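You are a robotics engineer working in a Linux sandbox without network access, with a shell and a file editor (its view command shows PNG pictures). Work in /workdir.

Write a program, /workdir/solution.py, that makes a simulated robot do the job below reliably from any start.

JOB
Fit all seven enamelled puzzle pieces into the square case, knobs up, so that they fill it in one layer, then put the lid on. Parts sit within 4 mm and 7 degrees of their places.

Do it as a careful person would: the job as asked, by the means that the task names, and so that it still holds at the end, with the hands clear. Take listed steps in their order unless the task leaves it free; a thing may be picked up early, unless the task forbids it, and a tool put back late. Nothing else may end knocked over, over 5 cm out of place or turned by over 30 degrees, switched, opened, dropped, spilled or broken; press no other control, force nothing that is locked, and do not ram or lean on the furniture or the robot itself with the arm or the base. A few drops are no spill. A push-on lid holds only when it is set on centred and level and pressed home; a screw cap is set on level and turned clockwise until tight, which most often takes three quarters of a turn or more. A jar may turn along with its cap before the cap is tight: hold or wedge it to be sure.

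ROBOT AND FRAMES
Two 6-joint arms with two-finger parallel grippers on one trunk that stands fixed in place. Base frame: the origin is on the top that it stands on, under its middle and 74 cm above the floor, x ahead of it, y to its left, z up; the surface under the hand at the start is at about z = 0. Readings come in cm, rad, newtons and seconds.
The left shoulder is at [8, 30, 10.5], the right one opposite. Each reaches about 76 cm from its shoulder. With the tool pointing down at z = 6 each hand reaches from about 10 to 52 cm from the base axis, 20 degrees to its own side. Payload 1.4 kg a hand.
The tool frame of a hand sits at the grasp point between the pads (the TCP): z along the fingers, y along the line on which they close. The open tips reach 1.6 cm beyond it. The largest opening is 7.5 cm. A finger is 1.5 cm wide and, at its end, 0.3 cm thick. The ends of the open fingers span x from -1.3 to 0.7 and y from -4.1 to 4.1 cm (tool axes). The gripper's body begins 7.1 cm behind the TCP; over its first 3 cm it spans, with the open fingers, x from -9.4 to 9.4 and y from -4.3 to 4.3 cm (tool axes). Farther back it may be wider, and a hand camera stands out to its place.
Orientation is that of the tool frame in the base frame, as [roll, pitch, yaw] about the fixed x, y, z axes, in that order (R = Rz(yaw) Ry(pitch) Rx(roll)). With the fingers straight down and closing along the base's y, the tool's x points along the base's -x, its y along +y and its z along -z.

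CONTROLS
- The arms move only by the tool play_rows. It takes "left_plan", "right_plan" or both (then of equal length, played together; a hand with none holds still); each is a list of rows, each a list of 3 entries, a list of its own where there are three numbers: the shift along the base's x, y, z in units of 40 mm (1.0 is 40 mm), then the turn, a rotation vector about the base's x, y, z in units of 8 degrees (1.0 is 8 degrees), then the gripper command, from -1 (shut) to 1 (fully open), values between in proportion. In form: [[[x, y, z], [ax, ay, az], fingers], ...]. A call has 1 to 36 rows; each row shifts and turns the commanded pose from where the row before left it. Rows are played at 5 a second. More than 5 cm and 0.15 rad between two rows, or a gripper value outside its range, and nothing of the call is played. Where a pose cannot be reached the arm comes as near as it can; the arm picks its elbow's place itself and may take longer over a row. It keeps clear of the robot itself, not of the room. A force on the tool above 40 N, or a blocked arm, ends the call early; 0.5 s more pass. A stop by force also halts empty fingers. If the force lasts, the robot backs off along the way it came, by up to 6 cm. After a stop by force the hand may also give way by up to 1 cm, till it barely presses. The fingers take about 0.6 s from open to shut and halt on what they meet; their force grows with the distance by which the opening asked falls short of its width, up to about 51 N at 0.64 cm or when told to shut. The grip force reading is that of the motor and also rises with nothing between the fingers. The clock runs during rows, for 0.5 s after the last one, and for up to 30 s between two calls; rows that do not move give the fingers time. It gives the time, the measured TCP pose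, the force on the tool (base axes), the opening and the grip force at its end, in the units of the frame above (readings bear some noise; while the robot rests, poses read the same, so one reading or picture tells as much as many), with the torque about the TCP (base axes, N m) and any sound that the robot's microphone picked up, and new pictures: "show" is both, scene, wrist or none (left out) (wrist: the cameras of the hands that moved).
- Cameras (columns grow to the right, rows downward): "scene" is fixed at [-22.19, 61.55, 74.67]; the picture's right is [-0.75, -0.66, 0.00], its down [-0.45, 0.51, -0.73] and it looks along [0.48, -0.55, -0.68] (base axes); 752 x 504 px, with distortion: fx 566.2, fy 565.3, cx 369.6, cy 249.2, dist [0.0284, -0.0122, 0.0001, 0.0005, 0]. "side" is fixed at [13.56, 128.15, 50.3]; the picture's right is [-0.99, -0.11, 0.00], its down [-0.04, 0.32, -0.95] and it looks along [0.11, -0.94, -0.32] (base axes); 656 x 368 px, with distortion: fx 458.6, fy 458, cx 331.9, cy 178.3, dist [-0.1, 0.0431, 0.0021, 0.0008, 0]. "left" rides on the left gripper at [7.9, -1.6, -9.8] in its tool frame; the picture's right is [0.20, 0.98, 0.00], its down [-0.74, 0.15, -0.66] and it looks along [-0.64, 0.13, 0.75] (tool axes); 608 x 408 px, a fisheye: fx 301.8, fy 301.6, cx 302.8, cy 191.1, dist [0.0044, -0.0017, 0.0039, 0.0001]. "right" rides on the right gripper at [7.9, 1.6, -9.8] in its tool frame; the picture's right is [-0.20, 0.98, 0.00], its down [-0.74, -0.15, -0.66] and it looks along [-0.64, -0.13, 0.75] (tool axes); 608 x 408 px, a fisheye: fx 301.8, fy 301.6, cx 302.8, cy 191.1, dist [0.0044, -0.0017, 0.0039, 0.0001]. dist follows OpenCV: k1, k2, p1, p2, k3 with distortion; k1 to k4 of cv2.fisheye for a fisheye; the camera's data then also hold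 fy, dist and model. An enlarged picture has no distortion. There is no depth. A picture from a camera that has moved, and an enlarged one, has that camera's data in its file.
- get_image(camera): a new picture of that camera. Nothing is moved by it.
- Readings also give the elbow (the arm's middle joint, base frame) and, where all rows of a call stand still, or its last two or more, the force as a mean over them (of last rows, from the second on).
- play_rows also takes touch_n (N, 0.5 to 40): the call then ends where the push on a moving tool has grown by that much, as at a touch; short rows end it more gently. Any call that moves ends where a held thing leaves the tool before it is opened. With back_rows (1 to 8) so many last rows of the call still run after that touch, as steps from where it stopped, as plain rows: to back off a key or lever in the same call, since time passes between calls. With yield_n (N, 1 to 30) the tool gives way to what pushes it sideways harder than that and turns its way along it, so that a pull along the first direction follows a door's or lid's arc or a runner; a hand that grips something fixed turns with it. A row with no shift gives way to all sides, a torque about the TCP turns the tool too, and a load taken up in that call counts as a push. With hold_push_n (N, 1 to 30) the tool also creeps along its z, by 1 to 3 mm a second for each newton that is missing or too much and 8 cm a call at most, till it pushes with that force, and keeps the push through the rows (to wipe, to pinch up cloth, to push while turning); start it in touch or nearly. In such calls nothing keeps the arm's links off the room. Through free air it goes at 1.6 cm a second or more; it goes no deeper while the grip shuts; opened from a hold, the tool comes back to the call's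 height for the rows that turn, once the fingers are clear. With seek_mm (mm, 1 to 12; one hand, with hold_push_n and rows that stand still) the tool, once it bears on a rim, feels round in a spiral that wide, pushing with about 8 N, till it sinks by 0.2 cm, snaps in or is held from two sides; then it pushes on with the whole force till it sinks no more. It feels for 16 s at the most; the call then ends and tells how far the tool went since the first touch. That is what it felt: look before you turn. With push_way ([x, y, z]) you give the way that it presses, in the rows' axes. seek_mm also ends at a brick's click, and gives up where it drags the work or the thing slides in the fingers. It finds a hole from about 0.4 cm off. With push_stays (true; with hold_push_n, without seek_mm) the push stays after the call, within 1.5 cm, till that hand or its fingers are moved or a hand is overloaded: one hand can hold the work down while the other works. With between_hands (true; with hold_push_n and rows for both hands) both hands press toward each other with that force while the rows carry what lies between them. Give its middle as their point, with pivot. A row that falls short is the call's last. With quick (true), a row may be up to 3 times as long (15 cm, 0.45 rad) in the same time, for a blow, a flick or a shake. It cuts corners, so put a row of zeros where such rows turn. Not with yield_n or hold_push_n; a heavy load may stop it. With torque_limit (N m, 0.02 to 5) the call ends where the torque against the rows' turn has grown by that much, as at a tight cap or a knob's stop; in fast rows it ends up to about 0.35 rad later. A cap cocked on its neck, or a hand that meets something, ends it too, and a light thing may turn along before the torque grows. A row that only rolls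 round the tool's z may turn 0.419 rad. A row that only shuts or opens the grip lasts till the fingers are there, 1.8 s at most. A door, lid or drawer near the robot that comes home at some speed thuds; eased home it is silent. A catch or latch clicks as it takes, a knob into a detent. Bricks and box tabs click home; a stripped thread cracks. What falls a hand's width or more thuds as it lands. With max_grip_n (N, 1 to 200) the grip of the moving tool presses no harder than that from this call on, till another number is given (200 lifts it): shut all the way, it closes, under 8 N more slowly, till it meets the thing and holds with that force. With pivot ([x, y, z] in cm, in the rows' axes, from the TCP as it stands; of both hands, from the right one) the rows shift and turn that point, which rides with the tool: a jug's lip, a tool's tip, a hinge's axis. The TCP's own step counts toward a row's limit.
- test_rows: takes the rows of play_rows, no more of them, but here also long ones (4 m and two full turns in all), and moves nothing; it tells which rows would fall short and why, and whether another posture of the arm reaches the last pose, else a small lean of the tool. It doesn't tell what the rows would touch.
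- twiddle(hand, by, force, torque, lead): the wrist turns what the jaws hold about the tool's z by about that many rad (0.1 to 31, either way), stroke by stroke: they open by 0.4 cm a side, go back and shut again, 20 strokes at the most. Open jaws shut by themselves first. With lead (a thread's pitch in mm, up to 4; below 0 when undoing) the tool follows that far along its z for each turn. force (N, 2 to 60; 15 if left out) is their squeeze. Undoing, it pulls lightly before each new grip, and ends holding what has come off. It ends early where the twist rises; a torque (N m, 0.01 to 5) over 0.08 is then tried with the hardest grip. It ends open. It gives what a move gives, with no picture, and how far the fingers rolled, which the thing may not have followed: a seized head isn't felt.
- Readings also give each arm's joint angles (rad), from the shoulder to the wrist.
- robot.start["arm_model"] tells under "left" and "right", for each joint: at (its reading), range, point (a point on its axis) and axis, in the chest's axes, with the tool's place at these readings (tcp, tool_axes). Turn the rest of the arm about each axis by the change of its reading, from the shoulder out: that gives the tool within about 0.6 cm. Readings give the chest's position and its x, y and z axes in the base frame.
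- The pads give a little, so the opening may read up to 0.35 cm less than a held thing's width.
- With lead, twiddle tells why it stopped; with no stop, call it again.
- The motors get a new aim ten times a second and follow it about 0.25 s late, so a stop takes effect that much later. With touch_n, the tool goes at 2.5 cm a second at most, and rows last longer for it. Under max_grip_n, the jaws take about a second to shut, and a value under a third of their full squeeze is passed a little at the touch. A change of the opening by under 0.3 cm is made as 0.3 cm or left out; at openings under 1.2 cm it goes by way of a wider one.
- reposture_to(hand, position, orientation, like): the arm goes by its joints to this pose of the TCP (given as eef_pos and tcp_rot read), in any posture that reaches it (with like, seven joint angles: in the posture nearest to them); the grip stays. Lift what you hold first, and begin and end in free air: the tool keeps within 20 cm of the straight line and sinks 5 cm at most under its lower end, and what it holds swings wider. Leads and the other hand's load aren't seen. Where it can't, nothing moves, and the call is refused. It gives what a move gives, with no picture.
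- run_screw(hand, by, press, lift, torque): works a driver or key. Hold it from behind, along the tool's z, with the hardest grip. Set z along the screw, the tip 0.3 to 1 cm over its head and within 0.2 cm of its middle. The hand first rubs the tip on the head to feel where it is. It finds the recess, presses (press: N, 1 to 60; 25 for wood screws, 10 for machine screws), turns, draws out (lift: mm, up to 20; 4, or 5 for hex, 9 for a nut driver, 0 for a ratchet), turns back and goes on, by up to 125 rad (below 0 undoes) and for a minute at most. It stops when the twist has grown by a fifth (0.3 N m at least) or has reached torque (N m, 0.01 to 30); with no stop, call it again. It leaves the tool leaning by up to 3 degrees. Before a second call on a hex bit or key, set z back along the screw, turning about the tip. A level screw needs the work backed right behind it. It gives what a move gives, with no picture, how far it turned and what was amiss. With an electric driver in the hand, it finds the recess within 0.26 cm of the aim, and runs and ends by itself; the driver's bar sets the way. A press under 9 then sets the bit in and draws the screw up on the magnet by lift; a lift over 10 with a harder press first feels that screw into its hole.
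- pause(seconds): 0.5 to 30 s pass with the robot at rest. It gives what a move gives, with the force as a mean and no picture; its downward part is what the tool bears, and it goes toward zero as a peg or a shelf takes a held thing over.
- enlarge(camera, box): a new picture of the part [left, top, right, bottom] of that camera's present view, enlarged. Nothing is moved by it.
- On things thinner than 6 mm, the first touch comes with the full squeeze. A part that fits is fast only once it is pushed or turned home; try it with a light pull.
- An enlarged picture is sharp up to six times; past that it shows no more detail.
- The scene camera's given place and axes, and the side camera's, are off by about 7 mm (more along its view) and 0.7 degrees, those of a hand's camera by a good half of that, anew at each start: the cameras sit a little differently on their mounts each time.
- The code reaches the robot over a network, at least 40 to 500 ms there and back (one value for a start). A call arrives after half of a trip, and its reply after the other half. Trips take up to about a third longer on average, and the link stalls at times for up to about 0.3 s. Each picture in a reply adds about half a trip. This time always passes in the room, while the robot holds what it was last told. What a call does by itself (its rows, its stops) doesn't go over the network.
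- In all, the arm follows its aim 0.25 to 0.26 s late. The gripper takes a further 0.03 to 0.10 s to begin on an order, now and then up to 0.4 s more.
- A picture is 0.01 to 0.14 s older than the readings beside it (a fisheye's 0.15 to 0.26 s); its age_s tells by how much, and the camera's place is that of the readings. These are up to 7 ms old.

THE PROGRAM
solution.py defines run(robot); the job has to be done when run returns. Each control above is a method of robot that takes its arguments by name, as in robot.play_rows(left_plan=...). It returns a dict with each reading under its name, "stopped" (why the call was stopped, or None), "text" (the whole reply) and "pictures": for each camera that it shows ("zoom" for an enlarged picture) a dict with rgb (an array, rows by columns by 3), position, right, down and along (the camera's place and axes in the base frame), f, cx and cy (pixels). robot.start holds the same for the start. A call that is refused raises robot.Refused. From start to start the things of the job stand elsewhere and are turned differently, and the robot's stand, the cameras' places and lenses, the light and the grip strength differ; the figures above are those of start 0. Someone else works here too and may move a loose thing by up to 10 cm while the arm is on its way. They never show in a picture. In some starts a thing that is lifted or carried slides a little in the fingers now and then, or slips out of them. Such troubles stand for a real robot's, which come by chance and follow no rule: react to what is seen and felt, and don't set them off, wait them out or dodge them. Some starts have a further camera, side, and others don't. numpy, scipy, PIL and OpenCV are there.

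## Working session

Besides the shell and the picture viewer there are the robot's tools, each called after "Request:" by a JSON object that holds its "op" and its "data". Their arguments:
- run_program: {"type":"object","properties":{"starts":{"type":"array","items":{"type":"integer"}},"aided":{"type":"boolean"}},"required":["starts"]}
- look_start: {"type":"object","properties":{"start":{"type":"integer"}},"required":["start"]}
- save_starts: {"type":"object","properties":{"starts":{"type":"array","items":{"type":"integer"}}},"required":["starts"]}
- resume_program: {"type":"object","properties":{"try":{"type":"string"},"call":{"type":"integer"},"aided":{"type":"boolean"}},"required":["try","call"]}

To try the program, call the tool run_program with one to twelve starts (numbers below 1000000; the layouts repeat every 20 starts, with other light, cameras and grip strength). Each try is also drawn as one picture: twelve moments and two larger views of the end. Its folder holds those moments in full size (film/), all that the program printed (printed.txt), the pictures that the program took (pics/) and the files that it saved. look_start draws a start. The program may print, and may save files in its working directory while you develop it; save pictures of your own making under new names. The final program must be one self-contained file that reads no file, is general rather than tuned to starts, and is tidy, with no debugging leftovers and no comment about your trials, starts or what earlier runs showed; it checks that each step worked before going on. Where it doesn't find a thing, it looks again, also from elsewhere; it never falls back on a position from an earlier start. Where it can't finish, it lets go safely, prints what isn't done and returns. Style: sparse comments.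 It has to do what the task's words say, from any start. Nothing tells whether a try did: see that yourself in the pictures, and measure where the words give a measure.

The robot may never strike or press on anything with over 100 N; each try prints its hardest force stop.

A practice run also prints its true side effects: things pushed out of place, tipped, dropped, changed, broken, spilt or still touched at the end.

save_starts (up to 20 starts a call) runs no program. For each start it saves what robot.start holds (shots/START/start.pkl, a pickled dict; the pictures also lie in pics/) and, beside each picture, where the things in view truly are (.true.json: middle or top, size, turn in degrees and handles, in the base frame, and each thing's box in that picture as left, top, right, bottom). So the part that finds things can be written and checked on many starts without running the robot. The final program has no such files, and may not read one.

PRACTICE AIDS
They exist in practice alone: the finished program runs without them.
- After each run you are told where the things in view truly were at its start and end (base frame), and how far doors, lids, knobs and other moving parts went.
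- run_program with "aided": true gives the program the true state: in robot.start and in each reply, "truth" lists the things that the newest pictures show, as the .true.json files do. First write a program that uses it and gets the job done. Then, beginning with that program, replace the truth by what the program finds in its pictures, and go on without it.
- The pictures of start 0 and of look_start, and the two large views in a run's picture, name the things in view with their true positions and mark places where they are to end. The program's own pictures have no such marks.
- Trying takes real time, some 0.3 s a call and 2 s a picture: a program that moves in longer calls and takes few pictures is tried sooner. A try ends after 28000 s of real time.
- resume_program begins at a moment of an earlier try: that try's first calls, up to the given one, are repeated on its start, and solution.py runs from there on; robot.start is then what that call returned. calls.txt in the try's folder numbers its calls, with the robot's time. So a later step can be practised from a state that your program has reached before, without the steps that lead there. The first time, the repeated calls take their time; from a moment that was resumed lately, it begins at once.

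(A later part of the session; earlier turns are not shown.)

```bash
cd /workdir/dev; ls -la . src; wc -l src/*; cat build.py; cat env.sh; cat debug.py
```

```text
.:
total 7636
drwxr-xr-x 4 agent agent    4096 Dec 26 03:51 .
drwxr-xr-x 7 agent agent    4096 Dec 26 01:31 ..
-rw-r--r-- 1 agent agent    1369 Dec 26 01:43 avg.py
-rw-r--r-- 1 agent agent    4662 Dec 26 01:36 base.py
-rw-r--r-- 1 agent agent    1930 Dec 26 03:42 bench.py
-rw-r--r-- 1 agent agent    1005 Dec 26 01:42 boot.py
-rw-r--r-- 1 agent agent     469 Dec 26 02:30 build.py
-rw-r--r-- 1 agent agent    3868 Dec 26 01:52 casefit.py
-rw-r--r-- 1 agent agent   11996 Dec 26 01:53 caseposes.pkl
-rw-r--r-- 1 agent agent    2174 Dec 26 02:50 debug.py
-rw-r--r-- 1 agent agent     314 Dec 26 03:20 ed.py
-rw-r--r-- 1 agent agent    1074 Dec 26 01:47 edge.py
-rw-r--r-- 1 agent agent     114 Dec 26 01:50 env.sh
-rw-r--r-- 1 agent agent    2087 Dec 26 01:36 exp1.py
-rw-r--r-- 1 agent agent    1841 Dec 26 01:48 exp2.py
-rw-r--r-- 1 agent agent    1588 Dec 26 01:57 exp3.py
-rw-r--r-- 1 agent agent     645 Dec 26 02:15 exp4.py
-rw-r--r-- 1 agent agent    3484 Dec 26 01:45 fitpar.py
-rw-r--r-- 1 agent agent    1873 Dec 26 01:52 fitpar2.py
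-rw-r--r-- 1 agent agent     635 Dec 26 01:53 kin.py
-rw-r--r-- 1 agent agent    1340 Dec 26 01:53 kin2.py
-rw-r--r-- 1 agent agent    1752 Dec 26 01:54 kin3.py
-rw-r--r-- 1 agent agent     614 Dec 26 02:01 layouts.py
-rw-r--r-- 1 agent agent    2816 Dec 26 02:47 lib.py
-rw-r--r-- 1 agent agent     492 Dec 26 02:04 m1.py
-rw-r--r-- 1 agent agent    1832 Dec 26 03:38 mkbench.py
-rw-r--r-- 1 agent agent   58746 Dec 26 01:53 obs.pkl
-rw-r--r-- 1 agent agent    1566 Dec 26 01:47 par.pkl
-rw-r--r-- 1 agent agent   13543 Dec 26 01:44 poses.pkl
-rw-r--r-- 1 agent agent    1016 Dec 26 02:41 probe1.py
-rw-r--r-- 1 agent agent    1234 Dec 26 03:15 probe2.py
-rw-r--r-- 1 agent agent    1684 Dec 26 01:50 scale.py
-rw-r--r-- 1 agent agent    1268 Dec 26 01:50 scenecam.pkl
drwxr-xr-x 2 agent agent    4096 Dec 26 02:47 src
drwxr-xr-x 2 agent agent    4096 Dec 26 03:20 src_old3
-rw-r--r-- 1 agent agent     491 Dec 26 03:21 sumry.py
-rw-r--r-- 1 agent agent    1322 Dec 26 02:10 t_case.py
-rw-r--r-- 1 agent agent    1653 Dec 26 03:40 t_col.py
-rw-r--r-- 1 agent agent    1886 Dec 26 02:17 t_det.py
-rw-r--r-- 1 agent agent     602 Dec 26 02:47 t_fing.py
-rw-r--r-- 1 agent agent    1025 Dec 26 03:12 t_fric.py
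-rw-r--r-- 1 agent agent     551 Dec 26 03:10 t_fric2.py
-rw-r--r-- 1 agent agent     783 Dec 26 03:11 t_fric3.py
-rw-r--r-- 1 agent agent     616 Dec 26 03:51 t_hold.py
-rw-r--r-- 1 agent agent    1850 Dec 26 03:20 t_pat.py
-rw-r--r-- 1 agent agent    1279 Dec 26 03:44 t_pat2.py
-rw-r--r-- 1 agent agent    2776 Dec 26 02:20 t_plan.py
-rw-r--r-- 1 agent agent     954 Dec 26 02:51 t_plan2.py
-rw-r--r-- 1 agent agent    1588 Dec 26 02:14 t_post.py
-rw-r--r-- 1 agent agent    1324 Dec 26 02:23 t_q.py
-rw-r--r-- 1 agent agent    1557 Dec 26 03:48 t_refit.py
-rw-r--r-- 1 agent agent     874 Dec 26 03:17 t_rim.py
-rw-r--r-- 1 agent agent     773 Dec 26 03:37 t_rim2.py
-rw-r--r-- 1 agent agent     240 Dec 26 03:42 t_scan.py
-rw-r--r-- 1 agent agent     485 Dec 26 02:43 t_sec.py
-rw-r--r-- 1 agent agent    1349 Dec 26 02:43 t_sec2.py
-rw-r--r-- 1 agent agent    2194 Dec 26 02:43 t_sec3.py
-rw-r--r-- 1 agent agent     852 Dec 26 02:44 t_sec4.py
-rw-r--r-- 1 agent agent     723 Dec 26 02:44 t_sec5.py
-rw-r--r-- 1 agent agent    2618 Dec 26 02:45 t_sec6.py
-rw-r--r-- 1 agent agent    1725 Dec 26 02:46 t_sec7.py
-rw-r--r-- 1 agent agent     489 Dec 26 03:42 t_v.py
-rw-r--r-- 1 agent agent 1485221 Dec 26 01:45 tex_large.png
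-rw-r--r-- 1 agent agent 3338963 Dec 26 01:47 tex_lid.png
-rw-r--r-- 1 agent agent  805268 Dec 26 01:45 tex_medium.png
-rw-r--r-- 1 agent agent  590110 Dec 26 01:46 tex_slanted.png
-rw-r--r-- 1 agent agent  434488 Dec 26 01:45 tex_small.png
-rw-r--r-- 1 agent agent  803142 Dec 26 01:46 tex_square.png
-rw-r--r-- 1 agent agent    7303 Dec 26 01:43 vis0.py

src:
total 84
drwxr-xr-x 2 agent agent  4096 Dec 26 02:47 .
drwxr-xr-x 4 agent agent  4096 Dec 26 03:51 ..
-rw-r--r-- 1 agent agent  5846 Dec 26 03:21 a_geom.py
-rw-r--r-- 1 agent agent 10197 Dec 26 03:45 b_models.py
-rw-r--r-- 1 agent agent 11529 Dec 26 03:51 c_vision.py
-rw-r--r-- 1 agent agent  7272 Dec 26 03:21 d_arm.py
-rw-r--r-- 1 agent agent  5758 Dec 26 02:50 e_world.py
-rw-r--r-- 1 agent agent  7513 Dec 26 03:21 f_plan.py
-rw-r--r-- 1 agent agent 19205 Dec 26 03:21 g_task.py
  182 src/a_geom.py
  191 src/b_models.py
  228 src/c_vision.py
  161 src/d_arm.py
  130 src/e_world.py
  146 src/f_plan.py
  392 src/g_task.py
 1430 total
import glob,sys,re
src=''.join(open(f).read() for f in sorted(glob.glob('/workdir/dev/src/*.py')))
L=src.split('\n')
if 'final' in sys.argv: out='\n'.join(l.replace('  #F','') for l in L if not l.endswith('#D'))
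else: out='\n'.join(l for l in L if not l.endswith('#F'))+open('/workdir/dev/debug.py').read()+''.join(open(f).read() for f in sys.argv[1:])
open('/workdir/solution.py','w').write(out); compile(out,'solution.py','exec'); print(len(out.split('\n')),'lines')
export MALLOC_MMAP_THRESHOLD_=1000000000 MALLOC_TRIM_THRESHOLD_=2000000000 OPENBLAS_NUM_THREADS=1
cd /workdir/dev

import pickle, time
class _Debug:
    job=None; log=[]; lines=[]; t=0; calls=0; setbacks=0; on=False
    def begin(s,robot): s.robot=robot; s.on=True; s.log=[]; s.lines=[]; s.t0=time.time(); s.setbacks=0
    def fmt(s,a):
        if isinstance(a,(float,np.floating)): return '%.2f'%a
        if isinstance(a,np.ndarray): return '['+' '.join('%.2f'%v for v in a.ravel())+']'
        return str(a)
    def note(s,*a): s.lines.append('%6.1f p%d '%(s.t,len(s.log)-1)+' '.join(s.fmt(v) for v in a))
    def reply(s,arm,r):
        s.t=r['time']; arm.force=np.array(r[arm.name+'_force'])
        if r['stopped'] or 'reach' in r['text']: s.note('TEXT',r['stopped'],[l for l in r['text'].split('\n') if 'reach' in l])
    def picture(s,eye,data):
        if data is None: return
        d=dict(data); d['rgb']=cv2.imencode('.png',data['rgb'])[1]
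        s.log.append(dict(eye=eye.name,data=d,camera=eye.camera.copy(),solids=list(eye.solids),q=getattr(eye,'q',None),width=getattr(eye,'width',None),hand=getattr(eye,'hand',None),t=s.t,
            things=[(t.model.name,t.pose,t.sure,t.place) for t in s.job.world.things] if s.job else None,errors=s.job.world.errors.copy() if s.job else None))
    def truth(s,arm,goal):
        tr=s.robot.get_image(camera='scene').get('truth') if 'truth' in s.robot.start else None
        if not tr: return
        c=[t for t in tr if 'case' in t['name']]; l=[t for t in tr if 'enamelled lid' in t['name']]
        if c and l: s.note('TRUTH lid-case',np.array(l[0]['centre'])-c[0]['centre']-[0,0,3.25],(l[0]['yaw']-c[0]['yaw']+45)%90-45,l[0]['tilt'],'believed',step(s.job.case.pose@goal,s.job.lid.pose)*[1,1,1,57,57,57])
    def setback(s,e):
        s.note('SETBACK',e); s.setbacks+=1
        if s.setbacks>MAXSET: raise RuntimeError('too many setbacks')
    def end(s):
        s.note('END real %.0f s'%(time.time()-s.t0),'errors',(s.job.world.errors.reshape(6,6)*np.array([[57.3]*6,[57.3]*6,[1,1,1,57.3,57.3,57.3]]*2)))
        open('notes.txt','w').write('\n'.join(s.lines)+'\n'); pickle.dump(s.log,open('log.pkl','wb'))
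        print('real %.0f s, %d pictures, %d setbacks'%(time.time()-s.t0,len(s.log),s.setbacks))
DEBUG=_Debug(); MAXSET=6
```

```bash
cd /workdir/dev/src; cat a_geom.py b_models.py
```

```text
"""Fits the seven enamelled tangram pieces into their case and puts the lid on.

Lengths are in cm, angles in rad, poses are 4x4 matrices. The frame of a piece
or of the lid lies in its top face under the knob, that of the case under its middle.
"""
import itertools
from collections import namedtuple

import cv2
import numpy as np
from numpy.linalg import inv, norm
from scipy.optimize import linear_sum_assignment
from scipy.spatial import ConvexHull
from scipy.spatial.transform import Rotation

# ---------------------------------------------------------------- geometry

UP = np.array([0.0, 0.0, 1.0])


def pose(shift=(0, 0, 0), turn=(0, 0, 0)):
    """Pose(s) from a shift and a rotation vector."""
    shift, turn = np.broadcast_arrays(np.asarray(shift, float), np.asarray(turn, float))
    T = np.zeros(shift.shape[:-1] + (4, 4))
    T[..., :3, :3] = Rotation.from_rotvec(turn.reshape(-1, 3).copy()).as_matrix().reshape(shift.shape + (3,))
    T[..., :3, 3] = shift
    T[..., 3, 3] = 1
    return T


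def spin(angle, axis=2):
    return pose(turn=np.multiply.outer(angle, np.eye(3)[axis]))


def flat(x, y, z, yaw):
    return pose([x, y, z], [0, 0, yaw])


def lifted(T, height):
    return pose([0, 0, height]) @ T


def unpose(T):
    return np.r_[T[:3, 3], Rotation.from_matrix(T[:3, :3]).as_rotvec()]


def step(A, B):
    """Shift and rotation vector, in base axes, that take pose A to pose B."""
    return np.r_[B[:3, 3] - A[:3, 3], unpose(B @ inv(A))[3:]]


def stepped(T, d):
    return pose(T[:3, 3] + d[..., :3], d[..., 3:]) @ pose(-T[:3, 3]) @ T


def apply(T, points):
    return points @ np.swapaxes(T[..., :3, :3], -1, -2) + T[..., None, :3, 3]


def yaw_of(T):
    return np.arctan2(T[1, 0] - T[0, 1], T[0, 0] + T[1, 1])


def tilt_of(T):
    return np.arccos(np.clip(T[2, 2], -1, 1))


def unit(v):
    return v / norm(v, axis=-1, keepdims=True)


def at_height(outline, z):
    return np.c_[outline, np.full(len(outline), float(z))]


def prism(outline, low, high):
    return np.r_[at_height(outline, low), at_height(outline, high)]


def circle(radius, n=10):
    a = np.arange(n) * 2 * np.pi / n
    return radius * np.c_[np.cos(a), np.sin(a)]


def square(half):
    return half * np.array([(-1.0, -1), (1, -1), (1, 1), (-1, 1)])


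def inset(outline, d):
    e = unit(np.roll(outline, -1, 0) - outline)
    n = np.c_[-e[:, 1], e[:, 0]]
    m = np.roll(n, 1, 0)
    return outline + d * (n + m) / (1 + (n * m).sum(1, keepdims=True))


def solid(points):
    """The convex hull as rows (normal, offset), negative inside."""
    return np.unique(ConvexHull(points).equations.round(6), axis=0)


def column(outline):
    """The sides of an outline, without top or bottom."""
    planes = solid(prism(outline, 0, 1))
    return planes[np.abs(planes[:, 2]) < 0.5]


def outside(planes, points):
    return (points @ planes[:, :3].T + planes[:, 3]).max(-1)


def hidden(points, eye, solids, margin):
    out = np.zeros(len(points), bool)
    for planes in solids:
        start = points @ planes[:, :3].T + planes[:, 3] - margin
        rate = (eye - points) @ planes[:, :3].T + 1e-9
        t = -start / rate
        out |= np.where(rate < 0, t, 0).max(1).clip(0) < np.where(rate > 0, t, 1).min(1).clip(max=1)
    return out


# -------------------------------------------------------------- kinematics

SHOULDER = {"left": np.array([6.0, 30, 10.5]), "right": np.array([6.0, -30, 10.5])}
LINKS = np.array([(0, 0, 0), (2, 0, 0), (0, 0, 26.4), (-6, 0, 24.5), (0, 0, 7.4), (0, 0, 0), (4.4, 0, 16.63)])
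AXES = np.array([(0, 0, 1), (0, 1, 0), (0, 1, 0), (0, 1, 0), (-1, 0, 0), (0, 0, 1), (0, 0, 0)], float)
LOWEST = np.array([-2.58, -1.53, 0.035, -1.536, -1.53, -2.059])
HIGHEST = np.array([2.58, 2.05, 3.05, 1.536, 1.53, 2.059])
MIRROR = {"left": np.ones(6), "right": np.array([-1, 1, 1, 1, -1, -1])}
DOWN = spin(np.pi, 1)


def joint_angles(reply, side):
    j = reply[side + "_joint angles"]
    return np.array([-j[0], j[1], j[3], j[4], j[5] - np.pi / 2, -j[6]]) * MIRROR[side]


def chain(side, q):
    """The frames of the six joints and of the tool."""
    joints = pose(LINKS, AXES * np.r_[q, 0][:, None])
    return np.array(list(itertools.accumulate(joints, np.matmul, initial=pose(SHOULDER[side])))[1:])


def forward(side, q):
    return chain(side, q)[-1]


def inverse(side, T):
    """Joint angles for tool pose(s); nan beyond the arm's length."""
    X, Y, Z, p = np.moveaxis(T[..., :3, :], -1, 0)
    w = p - LINKS[6, 0] * X - LINKS[6, 2] * Z - SHOULDER[side]
    q1 = np.arctan2(w[..., 1], w[..., 0])

    def across(v):
        return v[..., 1] * np.cos(q1) - v[..., 0] * np.sin(q1)

    pitch = np.arctan2(Z[..., 0] * np.cos(q1) + Z[..., 1] * np.sin(q1), Z[..., 2]) % (2 * np.pi)
    r = np.hypot(w[..., 0], w[..., 1]) - LINKS[1, 0] - LINKS[4, 2] * np.sin(pitch)
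    h = w[..., 2] - LINKS[4, 2] * np.cos(pitch)
    upper, fore = norm(LINKS[2]), norm(LINKS[3])
    with np.errstate(invalid="ignore"):
        elbow = np.arccos((r * r + h * h - upper ** 2 - fore ** 2) / (2 * upper * fore))
    q2 = np.arctan2(r, h) - np.arctan2(fore * np.sin(elbow), upper + fore * np.cos(elbow))
    q3 = elbow - np.arctan2(LINKS[3, 0], LINKS[3, 2])
    q5 = np.arcsin(across(Z).clip(-1, 1))
    return np.stack([q1, q2, q3, pitch - q2 - q3, q5, np.arctan2(across(X), across(Y))], -1)


def joint_room(q):
    return np.nan_to_num(np.minimum(q - LOWEST, HIGHEST - q), nan=-1).min(-1)


def finger_corners(width):
    one = np.array([(x, y, z) for z, xs, thick in ((1.6, (-0.9, 0.4), 0.3), (0, (-2.3, 0.3), 0.7), (-5, (-7, -0.9), 3.1))
                    for x in xs for y in (width / 2, width / 2 + thick)])
    return one, one * [1, -1, 1]


def hand_solids(T, width):
    body = prism(square(1) * [6.2, 4.3] - [3.2, 0], -18, -5.5)
    return [solid(corners) @ inv(T) for corners in (*finger_corners(width), body)]


# ------------------------------------------------------------------ models

GOLD, BRASS, WOOD = (205, 175, 80), (165, 130, 48), (110, 45, 30)
BLUE, GREEN, TEAL, PINK = (16, 20, 120), (14, 100, 55), (20, 135, 150), (215, 128, 158)
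RED, YELLOW, WHITE = (165, 24, 12), (205, 170, 9), (220, 217, 208)
GRID = 3.6
FLOOR, LEDGE, RIM = 0.9, 2.1, 2.8
CASE_OUTER, CASE_INNER = 8.35, 7.25
SEARCH = 4


def blade(centre, angle, length, width, skew=1.93, n=14):
    t = np.linspace(0, 1, n + 1)
    x, y = length * t, width * np.abs(np.sin(np.pi * t ** skew)) ** 0.795
    return np.r_[np.c_[x, -y], np.c_[x, y][-2:0:-1]] @ spin(angle)[:2, :2].T + centre


def flower(centre, first, length, width, colour):
    return [(blade(centre, first + i * np.pi / 4, length, width), colour, True) for i in range(8)]


def sample(image, uv):
    rows = uv.reshape(len(uv), -1, 2).astype(np.float32)
    found = cv2.remap(image, rows, None, cv2.INTER_LINEAR, borderMode=cv2.BORDER_REPLICATE)
    return found.reshape(uv.shape[:-1] + image.shape[2:])


def tones(rgb, dull):
    """Log colours less a share of their brightness, so that shade matters little."""
    log = np.log(rgb + 35)
    return log - dull * log.mean(-1, keepdims=True)


def peak(score, value):
    """For each row, the best place by score and its offset in steps, refined on value."""
    i, j = np.arange(len(score)), score[:, 1:-1].argmax(1) + 1
    a, b, c = value[i, j - 1], value[i, j], value[i, j + 1]
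    offset = j - SEARCH + np.clip(0.5 * (a - c) / np.minimum(a - 2 * b + c, -1e-6), -1, 1)
    return (i, j), offset, b >= np.maximum(a, c)


def strips(points, normals, tangents, h, half, width):
    across = np.arange(-half, half + 1)[:, None, None] * h
    along = np.array([-1, 0, 1])[:, None] * width
    return points[:, None, None] + normals[:, None, None] * across + tangents[:, None, None] * along


class Enamel:
    """A piece or the lid: its shape, its painted top and the contours on it."""

    RES, HALF = 60, 5

    def __init__(self, name, outline, thickness, knob, symmetry, rim_colour, shapes):
        self.name, self.outline, self.thickness, self.symmetry = name, outline, thickness, symmetry
        self.knob_radius, self.top = knob
        self.radius = norm(outline, axis=1).max()
        self.corners, self.footprint = prism(outline, -thickness, 0), column(outline)
        self.solids = [solid(self.corners), solid(prism(circle(self.knob_radius * 1.05), 0, self.top))]
        self.origin = self.radius + 1.5
        size = int(2 * self.origin * self.RES)
        image = np.full((3 * size, 3 * size, 3), rim_colour, np.uint8)
        layer = np.zeros(image.shape[:2], np.uint8)
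        for j, (shape, colour, gilded) in enumerate(shapes):
            pixels = [np.round((3 * self.pixels(shape) + 1) * 16).astype(np.int32)]
            cv2.fillPoly(image, pixels, colour, shift=4)
            cv2.fillPoly(layer, pixels, j, shift=4)
            if gilded:
                cv2.polylines(image, pixels, True, GOLD, 8, shift=4)
        self.image = cv2.resize(image, (size, size), interpolation=cv2.INTER_AREA).astype(np.float32)
        layer = cv2.dilate(layer[1::3, 1::3], np.ones((5, 5), np.uint8))
        found = []
        for j, (shape, _, _) in enumerate(shapes):
            ring = np.r_[shape, shape[:1]]
            run = np.r_[0, norm(np.diff(ring, axis=0), axis=1).cumsum()]
            for s in np.arange(0.05, run[-1], 0.12 + 0.025 * self.radius):
                k = np.searchsorted(run, s) - 1
                tangent = unit(ring[k + 1] - ring[k])
                point = ring[k] + tangent * (s - run[k])
                u, v = self.pixels(point).round().astype(int)
                if layer[v, u] <= j and norm(point) > self.knob_radius + 0.15:
                    found.append(np.r_[point, 0, tangent, 0, j])
        found = np.array(found)
        self.points, self.tangents = found[:, :3], found[:, 3:6]
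        self.normals = np.cross(self.tangents, UP)
        self.telling = found[:, 6] < len(shapes) - 8
        # Brass mirrors its surroundings, so only the tint tells it from the enamel.
        self.dull = np.where((found[:, 6] == 0) & (rim_colour == BRASS), 0.9, 0.2)[:, None, None]
        self.cache = {}

    def pixels(self, points):
        return (points[..., :2] + self.origin) * self.RES

    def colours(self, points, blur):
        if blur not in self.cache:
            self.cache[blur] = cv2.GaussianBlur(self.image, (0, 0), blur * self.RES)
        return sample(self.cache[blur], self.pixels(points))

    def contours(self, picture, T, h, solids):
        """Matches colour profiles across the contours: points, tangents, shifts, weights, visibility."""
        lines = self.points, self.normals, self.tangents
        own = strips(*lines, h, self.HALF, h)
        mask = (outside(self.footprint, own[:, :, 1]) < h) & (norm(own[:, :, 1], axis=-1) > self.knob_radius)

        def varying(profiles):
            m = mask[:, None, None]
            return (profiles - (profiles * m).sum(-1, keepdims=True) / m.sum(-1, keepdims=True)) * m

        expected = varying(tones(self.colours(own, 0.9 * h).mean(2), self.dull).swapaxes(1, 2)[:, None])
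        seen = tones(picture.colours(apply(T, strips(*lines, h, self.HALF + SEARCH, h)), 0.9 * h).mean(2), self.dull)
        windows = varying(np.lib.stride_tricks.sliding_window_view(seen, 2 * self.HALF + 1, axis=1))
        match = (windows * expected).sum((2, 3)) / (norm(windows, axis=(2, 3)) + 0.04) / (norm(expected, axis=(2, 3)) + 0.01)
        best, offset, sharp = peak(match, match)
        visible = picture.shows(apply(T, self.points), solids + [self.solids[1] @ inv(T)], 0.03 + h)
        weight = np.clip((match[best] - 0.55) / 0.3, 0, 1) * sharp * visible
        return self.points, self.tangents, self.normals * offset[:, None] * h, weight, visible & self.telling


def redness(rgb):
    """About 1 on the red wood of case and lid, in shade and sheen alike; 0 or less on table, felt and brass."""
    return (np.log(rgb + 12) @ np.float32([1, -1.8, 0.8])).clip(-0.15, 0.35) / 0.35


class Case:
    """The case, known by the outer and inner edges of its red wood."""

    name, symmetry, thickness, top = "case", 4, 0.0, RIM
    outline = square(CASE_OUTER)
    radius = CASE_OUTER * 2 ** 0.5
    corners, footprint = prism(outline, 0, RIM), column(outline)
    solids = [solid(apply(spin(k * np.pi / 2), prism(square(1) * [0.25, CASE_INNER + 0.5] + [CASE_INNER + 0.25, 0], 0, RIM - 0.1)))
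              for k in range(4)]
    SECTION = np.array([(CASE_OUTER, 0.93), (CASE_OUTER, LEDGE), (7.75, 2.66), (7.61, RIM),
                        (7.39, RIM), (CASE_INNER, 2.66), (CASE_INNER, 0.92)])

    def contours(self, picture, T, h, solids):
        eye = (inv(T) @ picture.pose)[:3, 3]
        edges = []
        for out, tangent in spin(np.arange(4) * np.pi / 2)[:, :3, :2].swapaxes(1, 2):
            bearing = np.arctan2(self.SECTION[:, 0] - eye @ out, eye[2] - self.SECTION[:, 1])
            for j, sign in ((bearing[:4].argmax(), 1), (4 + bearing[4:].argmin(), -1)):
                r, z = self.SECTION[j]
                points = out * r + z * UP + np.linspace(0.5 - r, r - 0.5, 28)[:, None] * tangent
                at_rim = points + (eye - points) * (RIM - z) / (eye[2] - z)
                clear = (np.abs(at_rim @ tangent) < CASE_INNER - 0.3) | (sign > 0)
                edges.append(np.c_[points, sign * unit(np.cross(tangent, eye - points)), 0 * points + tangent][clear])
        points, normals, tangents = np.hsplit(np.concatenate(edges), 3)
        seen = picture.colours(apply(T, strips(points, normals, tangents, h, 3 + SEARCH, 0.15)), 0.7 * h).mean(2)
        windows = np.lib.stride_tricks.sliding_window_view(seen, 7, axis=1)
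        wood, beyond = windows[..., :2].mean(-1), windows[..., 5:].mean(-1)
        drop = redness(wood) - redness(beyond)
        slope = ((windows[..., 4] - windows[..., 2]) * unit(beyond - wood + 1e-3)).sum(-1)
        if h > 0.1:
            slope = drop = redness(windows[..., 2]) - redness(windows[..., 4])
        gate = np.clip((drop - 0.3) / 0.4, 0, 1)
        best, offset, sharp = peak(gate * slope, slope)
        visible = picture.shows(apply(T, points), solids, 0.1 + 2 * h)
        return points, tangents, normals * offset[:, None] * h, gate[best] * sharp * visible, visible


def piece(name, corners, symmetry, ground, leaf, petal, petal_size, leaf_sizes):
    nominal = np.array(corners, float) * GRID
    if len(nominal) == 3:
        nominal[:, 1] -= nominal[2, 1] * (2 ** 0.5 - 1)
    reach = norm(nominal, axis=1)
    shapes = [(inset(nominal, 0.2 if ground == YELLOW else 0.228), ground, False)]
    for corner, far in zip(nominal, reach > reach.mean()):
        size = leaf_sizes[0 if far else -1]
        shapes.append((blade((0, 0), np.arctan2(corner[1], corner[0]), *size, skew=1.59), leaf, True))
    shapes += flower((0, 0), 0, *petal_size, petal)
    return Enamel(name, inset(nominal, 0.06), 1.8, (0.6, 1.6), symmetry, BRASS, shapes)


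def lid():
    shapes = [(square(6.98), GOLD, False), (square(6.83), TEAL, False)]
    for centre in square(4.695):
        shapes += flower(centre, 0, 1.608, 0.341, PINK) + [(circle(0.37, 16) + centre, YELLOW, False)]
    shapes += flower((0, 0), np.pi / 8, 4.954, 1.048, BLUE) + flower((0, 0), 0, 3.978, 0.852, WHITE)
    shapes += flower((0, 0), np.pi / 8, 2.577, 0.544, RED)
    return Enamel("lid", square(CASE_OUTER), 2.9, (0.95, 2.2), 4, WOOD, shapes)


HALF_SQUARE = np.array([(-1, 0), (1, 0), (0, 1)])
LARGE = piece("large triangle", 2 * HALF_SQUARE, 1, BLUE, GREEN, PINK, (2.645, 0.58), [(5.625, 0.553), (3.005, 0.614)])
MEDIUM = piece("medium triangle", 2 ** 0.5 * HALF_SQUARE, 1, RED, GREEN, WHITE, (1.78, 0.375), [(3.98, 0.404), (2.153, 0.404)])
SMALL = piece("small triangle", HALF_SQUARE, 1, YELLOW, GREEN, RED, (1.135, 0.24), [(2.805, 0.286), (1.513, 0.29)])
SQUARE = piece("square", [(-1, 0), (0, -1), (1, 0), (0, 1)], 4, WHITE, GREEN, BLUE, (2.175, 0.448), [(2.578, 0.469)])
SLANTED = piece("slanted piece", [(-0.5, -0.5), (1.5, -0.5), (0.5, 0.5), (-1.5, 0.5)], 2, GREEN, TEAL, YELLOW,
                (1.462, 0.304), [(4.105, 0.355), (1.84, 0.359)])
LID, CASE = lid(), Case()
```

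```bash
cd /workdir/dev/src; cat c_vision.py
```

```text
# ------------------------------------------------------------------ vision


class Picture:
    """A picture with its lens; the eye that took it tells where the camera is thought to be."""

    def __init__(self, data, eye):
        self.data, self.eye = data, eye
        self.size = np.array(data["rgb"].shape[1::-1])
        self.blurred = {}

    @property
    def pose(self):
        return self.eye.camera

    def project(self, points):
        c = (points - self.pose[:3, 3]) @ self.pose[:3, :3]
        r = np.hypot(c[..., 0], c[..., 1]) + 1e-9
        k = self.data.get("dist", (0, 0))
        t = np.arctan2(r, c[..., 2]) if self.data.get("model") == "fisheye" else r / np.maximum(c[..., 2], 0.3 * r)
        higher = k[2] + k[3] * t * t if len(k) == 4 else 0
        scale = t * (1 + t * t * (k[0] + t * t * (k[1] + t * t * higher))) / r
        focal = self.data["f"], self.data.get("fy", self.data["f"])
        return c[..., :2] * scale[..., None] * focal + (self.data["cx"], self.data["cy"])

    def pixel_size(self, point):
        return norm(point - self.pose[:3, 3]) / self.data["f"]

    def colours(self, points, blur):
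        """Colours at points of the room, smoothed by about blur cm."""
        pixels = blur / self.pixel_size(points.reshape(-1, 3)[::17].mean(0))
        sigma = 1.25 ** round(np.log(max(pixels ** 2 - 1.0, 0.1)) / 2 / np.log(1.25))
        if sigma not in self.blurred:
            self.blurred[sigma] = cv2.GaussianBlur(self.data["rgb"].astype(np.float32), (0, 0), sigma)
        return sample(self.blurred[sigma], self.project(points))

    def shows(self, points, solids=(), margin=0.0):
        uv = self.project(points)
        framed = ((uv > 3) & (uv < self.size - 4)).all(1)
        return framed & ~hidden(points, self.pose[:3, 3], self.eye.solids + list(solids), margin)


class Fit:
    """A pose fitted to a picture; info is its inverse covariance, as a shift and turn in its own frame."""

    def __init__(self, T, info, matched, visible):
        self.pose, self.info, self.matched = T, info, len(matched)
        self.quality = len(matched) / max(len(visible), 25)
        by_direction = np.linalg.eigvals(np.linalg.solve(visible.T @ visible + 4 * np.eye(2), matched.T @ matched))
        self.good = self.quality > 0.5 and by_direction.real.min() > 0.3

    def turn_to(self, model, T):
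        """Picks, of the poses that look alike, the one nearest to T."""
        period = 2 * np.pi / model.symmetry
        turn = spin(round(yaw_of(inv(self.pose) @ T) / period) * period)
        own = np.kron(np.eye(2), turn[:3, :3])
        self.pose, self.info = self.pose @ turn, own.T @ self.info @ own


class Guess:
    """A pose and how far it may be off: shifts and turns along its own axes or those of the pose axes."""

    def __init__(self, T, spread=(1.5, 1.5, 1.5, 0.15, 0.15, 0.2), axes=None):
        own = np.eye(6) if axes is None else np.kron(np.eye(2), axes[:3, :3].T @ T[:3, :3])
        self.pose, self.info = T, own.T @ np.diag(np.array(spread) ** -2.0) @ own


def fit(picture, parts, guess, solids=(), start=None, coarsest=0.16):
    """Fits a rigid group of (model, place in the group) to its contours, from coarse to fine."""
    T, eye = guess.pose if start is None else start, picture.pose[:3, 3]
    finest = max(0.03, 1.1 * picture.pixel_size(T[:3, 3]))
    levels = [h for h in (0.32, 0.16, 0.08, 0.04) if finest <= h <= coarsest] or [0.16]
    for h in np.repeat(levels, 2):
        own = [[planes @ inv(T @ place) for planes in model.solids] for model, place in parts]
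        found = []
        for i, (model, place) in enumerate(parts):
            blockers = sum(own[:i] + own[i + 1:], list(solids))
            points, tangents, shifts, weight, visible = model.contours(picture, T @ place, h, blockers)
            tangents = tangents @ place[:3, :3].T
            planes = unit(np.cross(apply(T @ place, points + shifts) - eye, tangents @ T[:3, :3].T))
            found.append(np.c_[apply(place, points), planes, tangents[:, :2], weight, visible])
        points, planes, tangents, weight, visible = np.hsplit(np.concatenate(found), [3, 6, 8, 9])
        for scale in (2, 2, 1, 1):
            error = ((apply(T, points) - eye) * planes).sum(1, keepdims=True)
            J = np.c_[planes @ T[:3, :3], np.cross(points, planes @ T[:3, :3])]
            w = weight / (1 + (error / (scale * h)) ** 2) ** 2 / (2 * h) ** 2
            info = J.T @ (J * w)
            d = -np.linalg.solve(info + guess.info, (J * w * error).sum(0) + guess.info @ unpose(inv(guess.pose) @ T))
            T = T @ pose(d[:3], d[3:])
    matched = (visible > 0) & (weight > 0.3) & (np.abs(error) < h + 0.015)
    return Fit(T, info, tangents[matched[:, 0]], tangents[visible[:, 0] > 0])


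def alone(model):
    return [(model, np.eye(4))]


def grid(half, spacing):
    x = np.arange(-int(half / spacing), int(half / spacing) + 1) * spacing
    return np.stack(np.broadcast_arrays(x[None], x[:, None], 0.0), -1)


def peaks(score, least, count):
    tops = np.argwhere((score == cv2.dilate(score, np.ones((7, 7), np.uint8))) & (score > least))
    return sorted(map(tuple, tops), key=lambda at: -score[at])[:count]


class Overview:
    """A picture laid flat over the table, to find places worth a closer look."""

    SPACING = 0.5
    POINTS = grid(75, SPACING)[:, 55:205] + [55, 0, 2.2]

    def __init__(self, picture):
        self.picture, self.rgb = picture, picture.colours(self.POINTS, 0.12)
        points = self.POINTS.reshape(-1, 3)
        steep = unit(picture.pose[:3, 3] - points)[:, 2] > 0.35
        steep[steep] = picture.shows(points[steep])
        self.visible = steep.reshape(self.POINTS.shape[:2])

    def free(self, solids):
        points, free, eye = self.POINTS[self.visible], self.visible.copy(), self.picture.pose[:3, 3]
        free[free] = ~hidden(points + 4 * unit(points - eye), eye, solids, 0.7)
        return free

    def frames(self, solids):
        """Poses, from the camera, of square frames of red wood: the case or the lid."""
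        wood = np.float32(redness(self.rgb).clip(0) * self.free(solids))
        yaws, scores = np.arange(9) * np.pi / 18, []
        for yaw in yaws:
            r = np.abs(apply(spin(-yaw), grid(13, self.SPACING))).max(-1)
            ring, beside = np.abs(r - 7.8) < 0.9, np.abs(r - 7.8) < 2.5
            scores.append(cv2.filter2D(wood, -1, ring / ring.sum() - 0.5 * beside / beside.sum()))
        best, which = np.max(scores, 0), np.argmax(scores, 0)
        return [inv(self.picture.pose) @ flat(*self.POINTS[at][:2], 0, yaws[which[at]]) for at in peaks(best, 0.2, 3)]

    def blobs(self, solids):
        """Places, from the camera, where the colour is none of the greys and tans of table and felt."""
        log = np.log(self.rgb + 25)
        tint, tan = log[..., ::2] - log[..., 1:2], np.array([0.5, -0.87])
        odd = norm(tint - (tint @ tan).clip(-0.1, 0.6)[..., None] * tan, axis=-1)
        odd = (odd - np.median(odd[self.visible]) - 0.08).clip(0, 0.2) * 5 * self.free(solids)
        odd = cv2.GaussianBlur(np.float32(odd), (0, 0), 1.3 / self.SPACING)
        return [inv(self.picture.pose) @ pose(self.POINTS[at]) for at in peaks(odd, 0.06, 12)]


def relief(rgb, mask, spacing):
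    """Colours relative to those around them, at even contrast; zero outside the mask."""
    mask = np.float32(mask)[..., None]

    def around(values):
        both = cv2.GaussianBlur(np.dstack([values * mask, mask]), (0, 0), 0.6 / spacing)
        return both[..., :-1] / (both[..., -1:] + 1e-3)

    detail = tones(rgb, 0.6)
    detail -= around(detail)
    return detail * mask / np.sqrt(around((detail ** 2).sum(-1, keepdims=True)) + 0.1 ** 2)


class Patch:
    """A part of a picture, laid flat in the plane of the pose T, in which to look for painted tops."""

    SPACING = 0.15

    def __init__(self, picture, T, half, solids=()):
        self.picture, self.pose, self.solids = picture, T, solids
        self.eye = (inv(T) @ picture.pose)[:3, 3]
        points = apply(T, grid(half, self.SPACING))
        shown = picture.shows(points.reshape(-1, 3), solids).reshape(points.shape[:2])
        self.relief = relief(picture.colours(points, 0.1), shown, self.SPACING)

    def scorer(self, model):
        """A function that tells, for poses in the patch's frame, how well the model matches."""
        points = grid(model.radius, self.SPACING)
        top = (outside(model.footprint, points) < 0) & (norm(points, axis=-1) > model.knob_radius)
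        expected, every = relief(model.colours(points, 0.1), top, self.SPACING), 1 + int(model.radius / 3.5)
        points, expected = (a[::every, ::every][top[::every, ::every]] for a in (points, expected))

        def score(poses):
            rays = np.float32(apply(poses.reshape(-1, 4, 4), points) - self.eye)
            uv = (self.eye[:2] - rays[..., :2] * self.eye[2] / rays[..., 2:]) / self.SPACING + len(self.relief) // 2
            return (sample(self.relief, uv).reshape(len(uv), -1) @ expected.ravel() / len(points)).reshape(poses.shape[:-2])

        return score

    def matches(self, model, reach, yaws, count):
        """The best few (score, pose), sought on a grid and then improved by trying nearby poses."""
        score, rng = self.scorer(model), np.random.default_rng(0)
        poses = pose(grid(reach, 0.2 + 0.03 * model.radius).reshape(-1, 1, 3), yaws[:, None] * UP)
        scores, found = np.array([score(row) for row in poses.swapaxes(0, 1)]).T, []
        for _ in range(count):
            T = poses.reshape(-1, 4, 4)[scores.argmax()]
            scores[norm(poses - T, axis=(2, 3)) < 0.7] = -1
            for shrink in (1, 1, 1, 0.7, 0.7, 0.5, 0.35, 0.25):
                d = rng.normal(size=(60, 7)) * np.array([0.12, 0.12, 0, 0.12, 0.12, 0.06, 0.03]) * shrink
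                d[0] = 0
                tried = pose(d[:, 6:] * (T[:3, 3] - self.eye)) @ T @ pose(d[:, :3], d[:, 3:6])
                T = tried[(score(tried) + 0.4 * tried[:, 2, 2]).argmax()]
            found.append((score(T), self.pose @ T))
        return sorted(found, key=lambda match: -match[0])


def identify(picture, spot, models):
    """The model and fit of the piece that lies near the spot, or None."""
    patch, fits = Patch(picture, pose(spot), 12), []
    matches = [(*match, model) for model in models for match in
               patch.matches(model, 1.0 + 0.3 * model.radius, np.arange(0, 2 * np.pi / model.symmetry - 0.01, np.pi / 12), 3)]
    for _, T, model in sorted(matches, key=lambda match: -match[0])[:3]:
        found = fit(picture, alone(model), Guess(flat(*T[:3, 3], yaw_of(T))), start=T)
        if found.good and picture.shows(apply(found.pose, model.points[model.telling])).mean() > 0.8:
            fits.append((model, found))
    return max(fits, key=lambda f: f[1].quality, default=None)


def locate(picture, parts, guess, solids=()):
    """Like fit, but also where the guess is a cm or two off."""
    model, fits = parts[0][0], [fit(picture, parts, guess, solids)]
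    if fits[0].good and fits[0].quality > 0.75:
        return fits[0]
    if model is CASE:
        start = fit(picture, parts, guess, solids, coarsest=0.32).pose
        fits.append(fit(picture, parts, Guess(start), solids, coarsest=0.32))
    else:
        matches = Patch(picture, guess.pose, model.radius + 3, solids).matches(model, 2.2, np.arange(-2, 3) * 0.13, 4)
        fits += [fit(picture, parts, guess, solids, T) for _, T in matches[:2]]
    return max(fits, key=lambda found: (found.good, found.matched))
```

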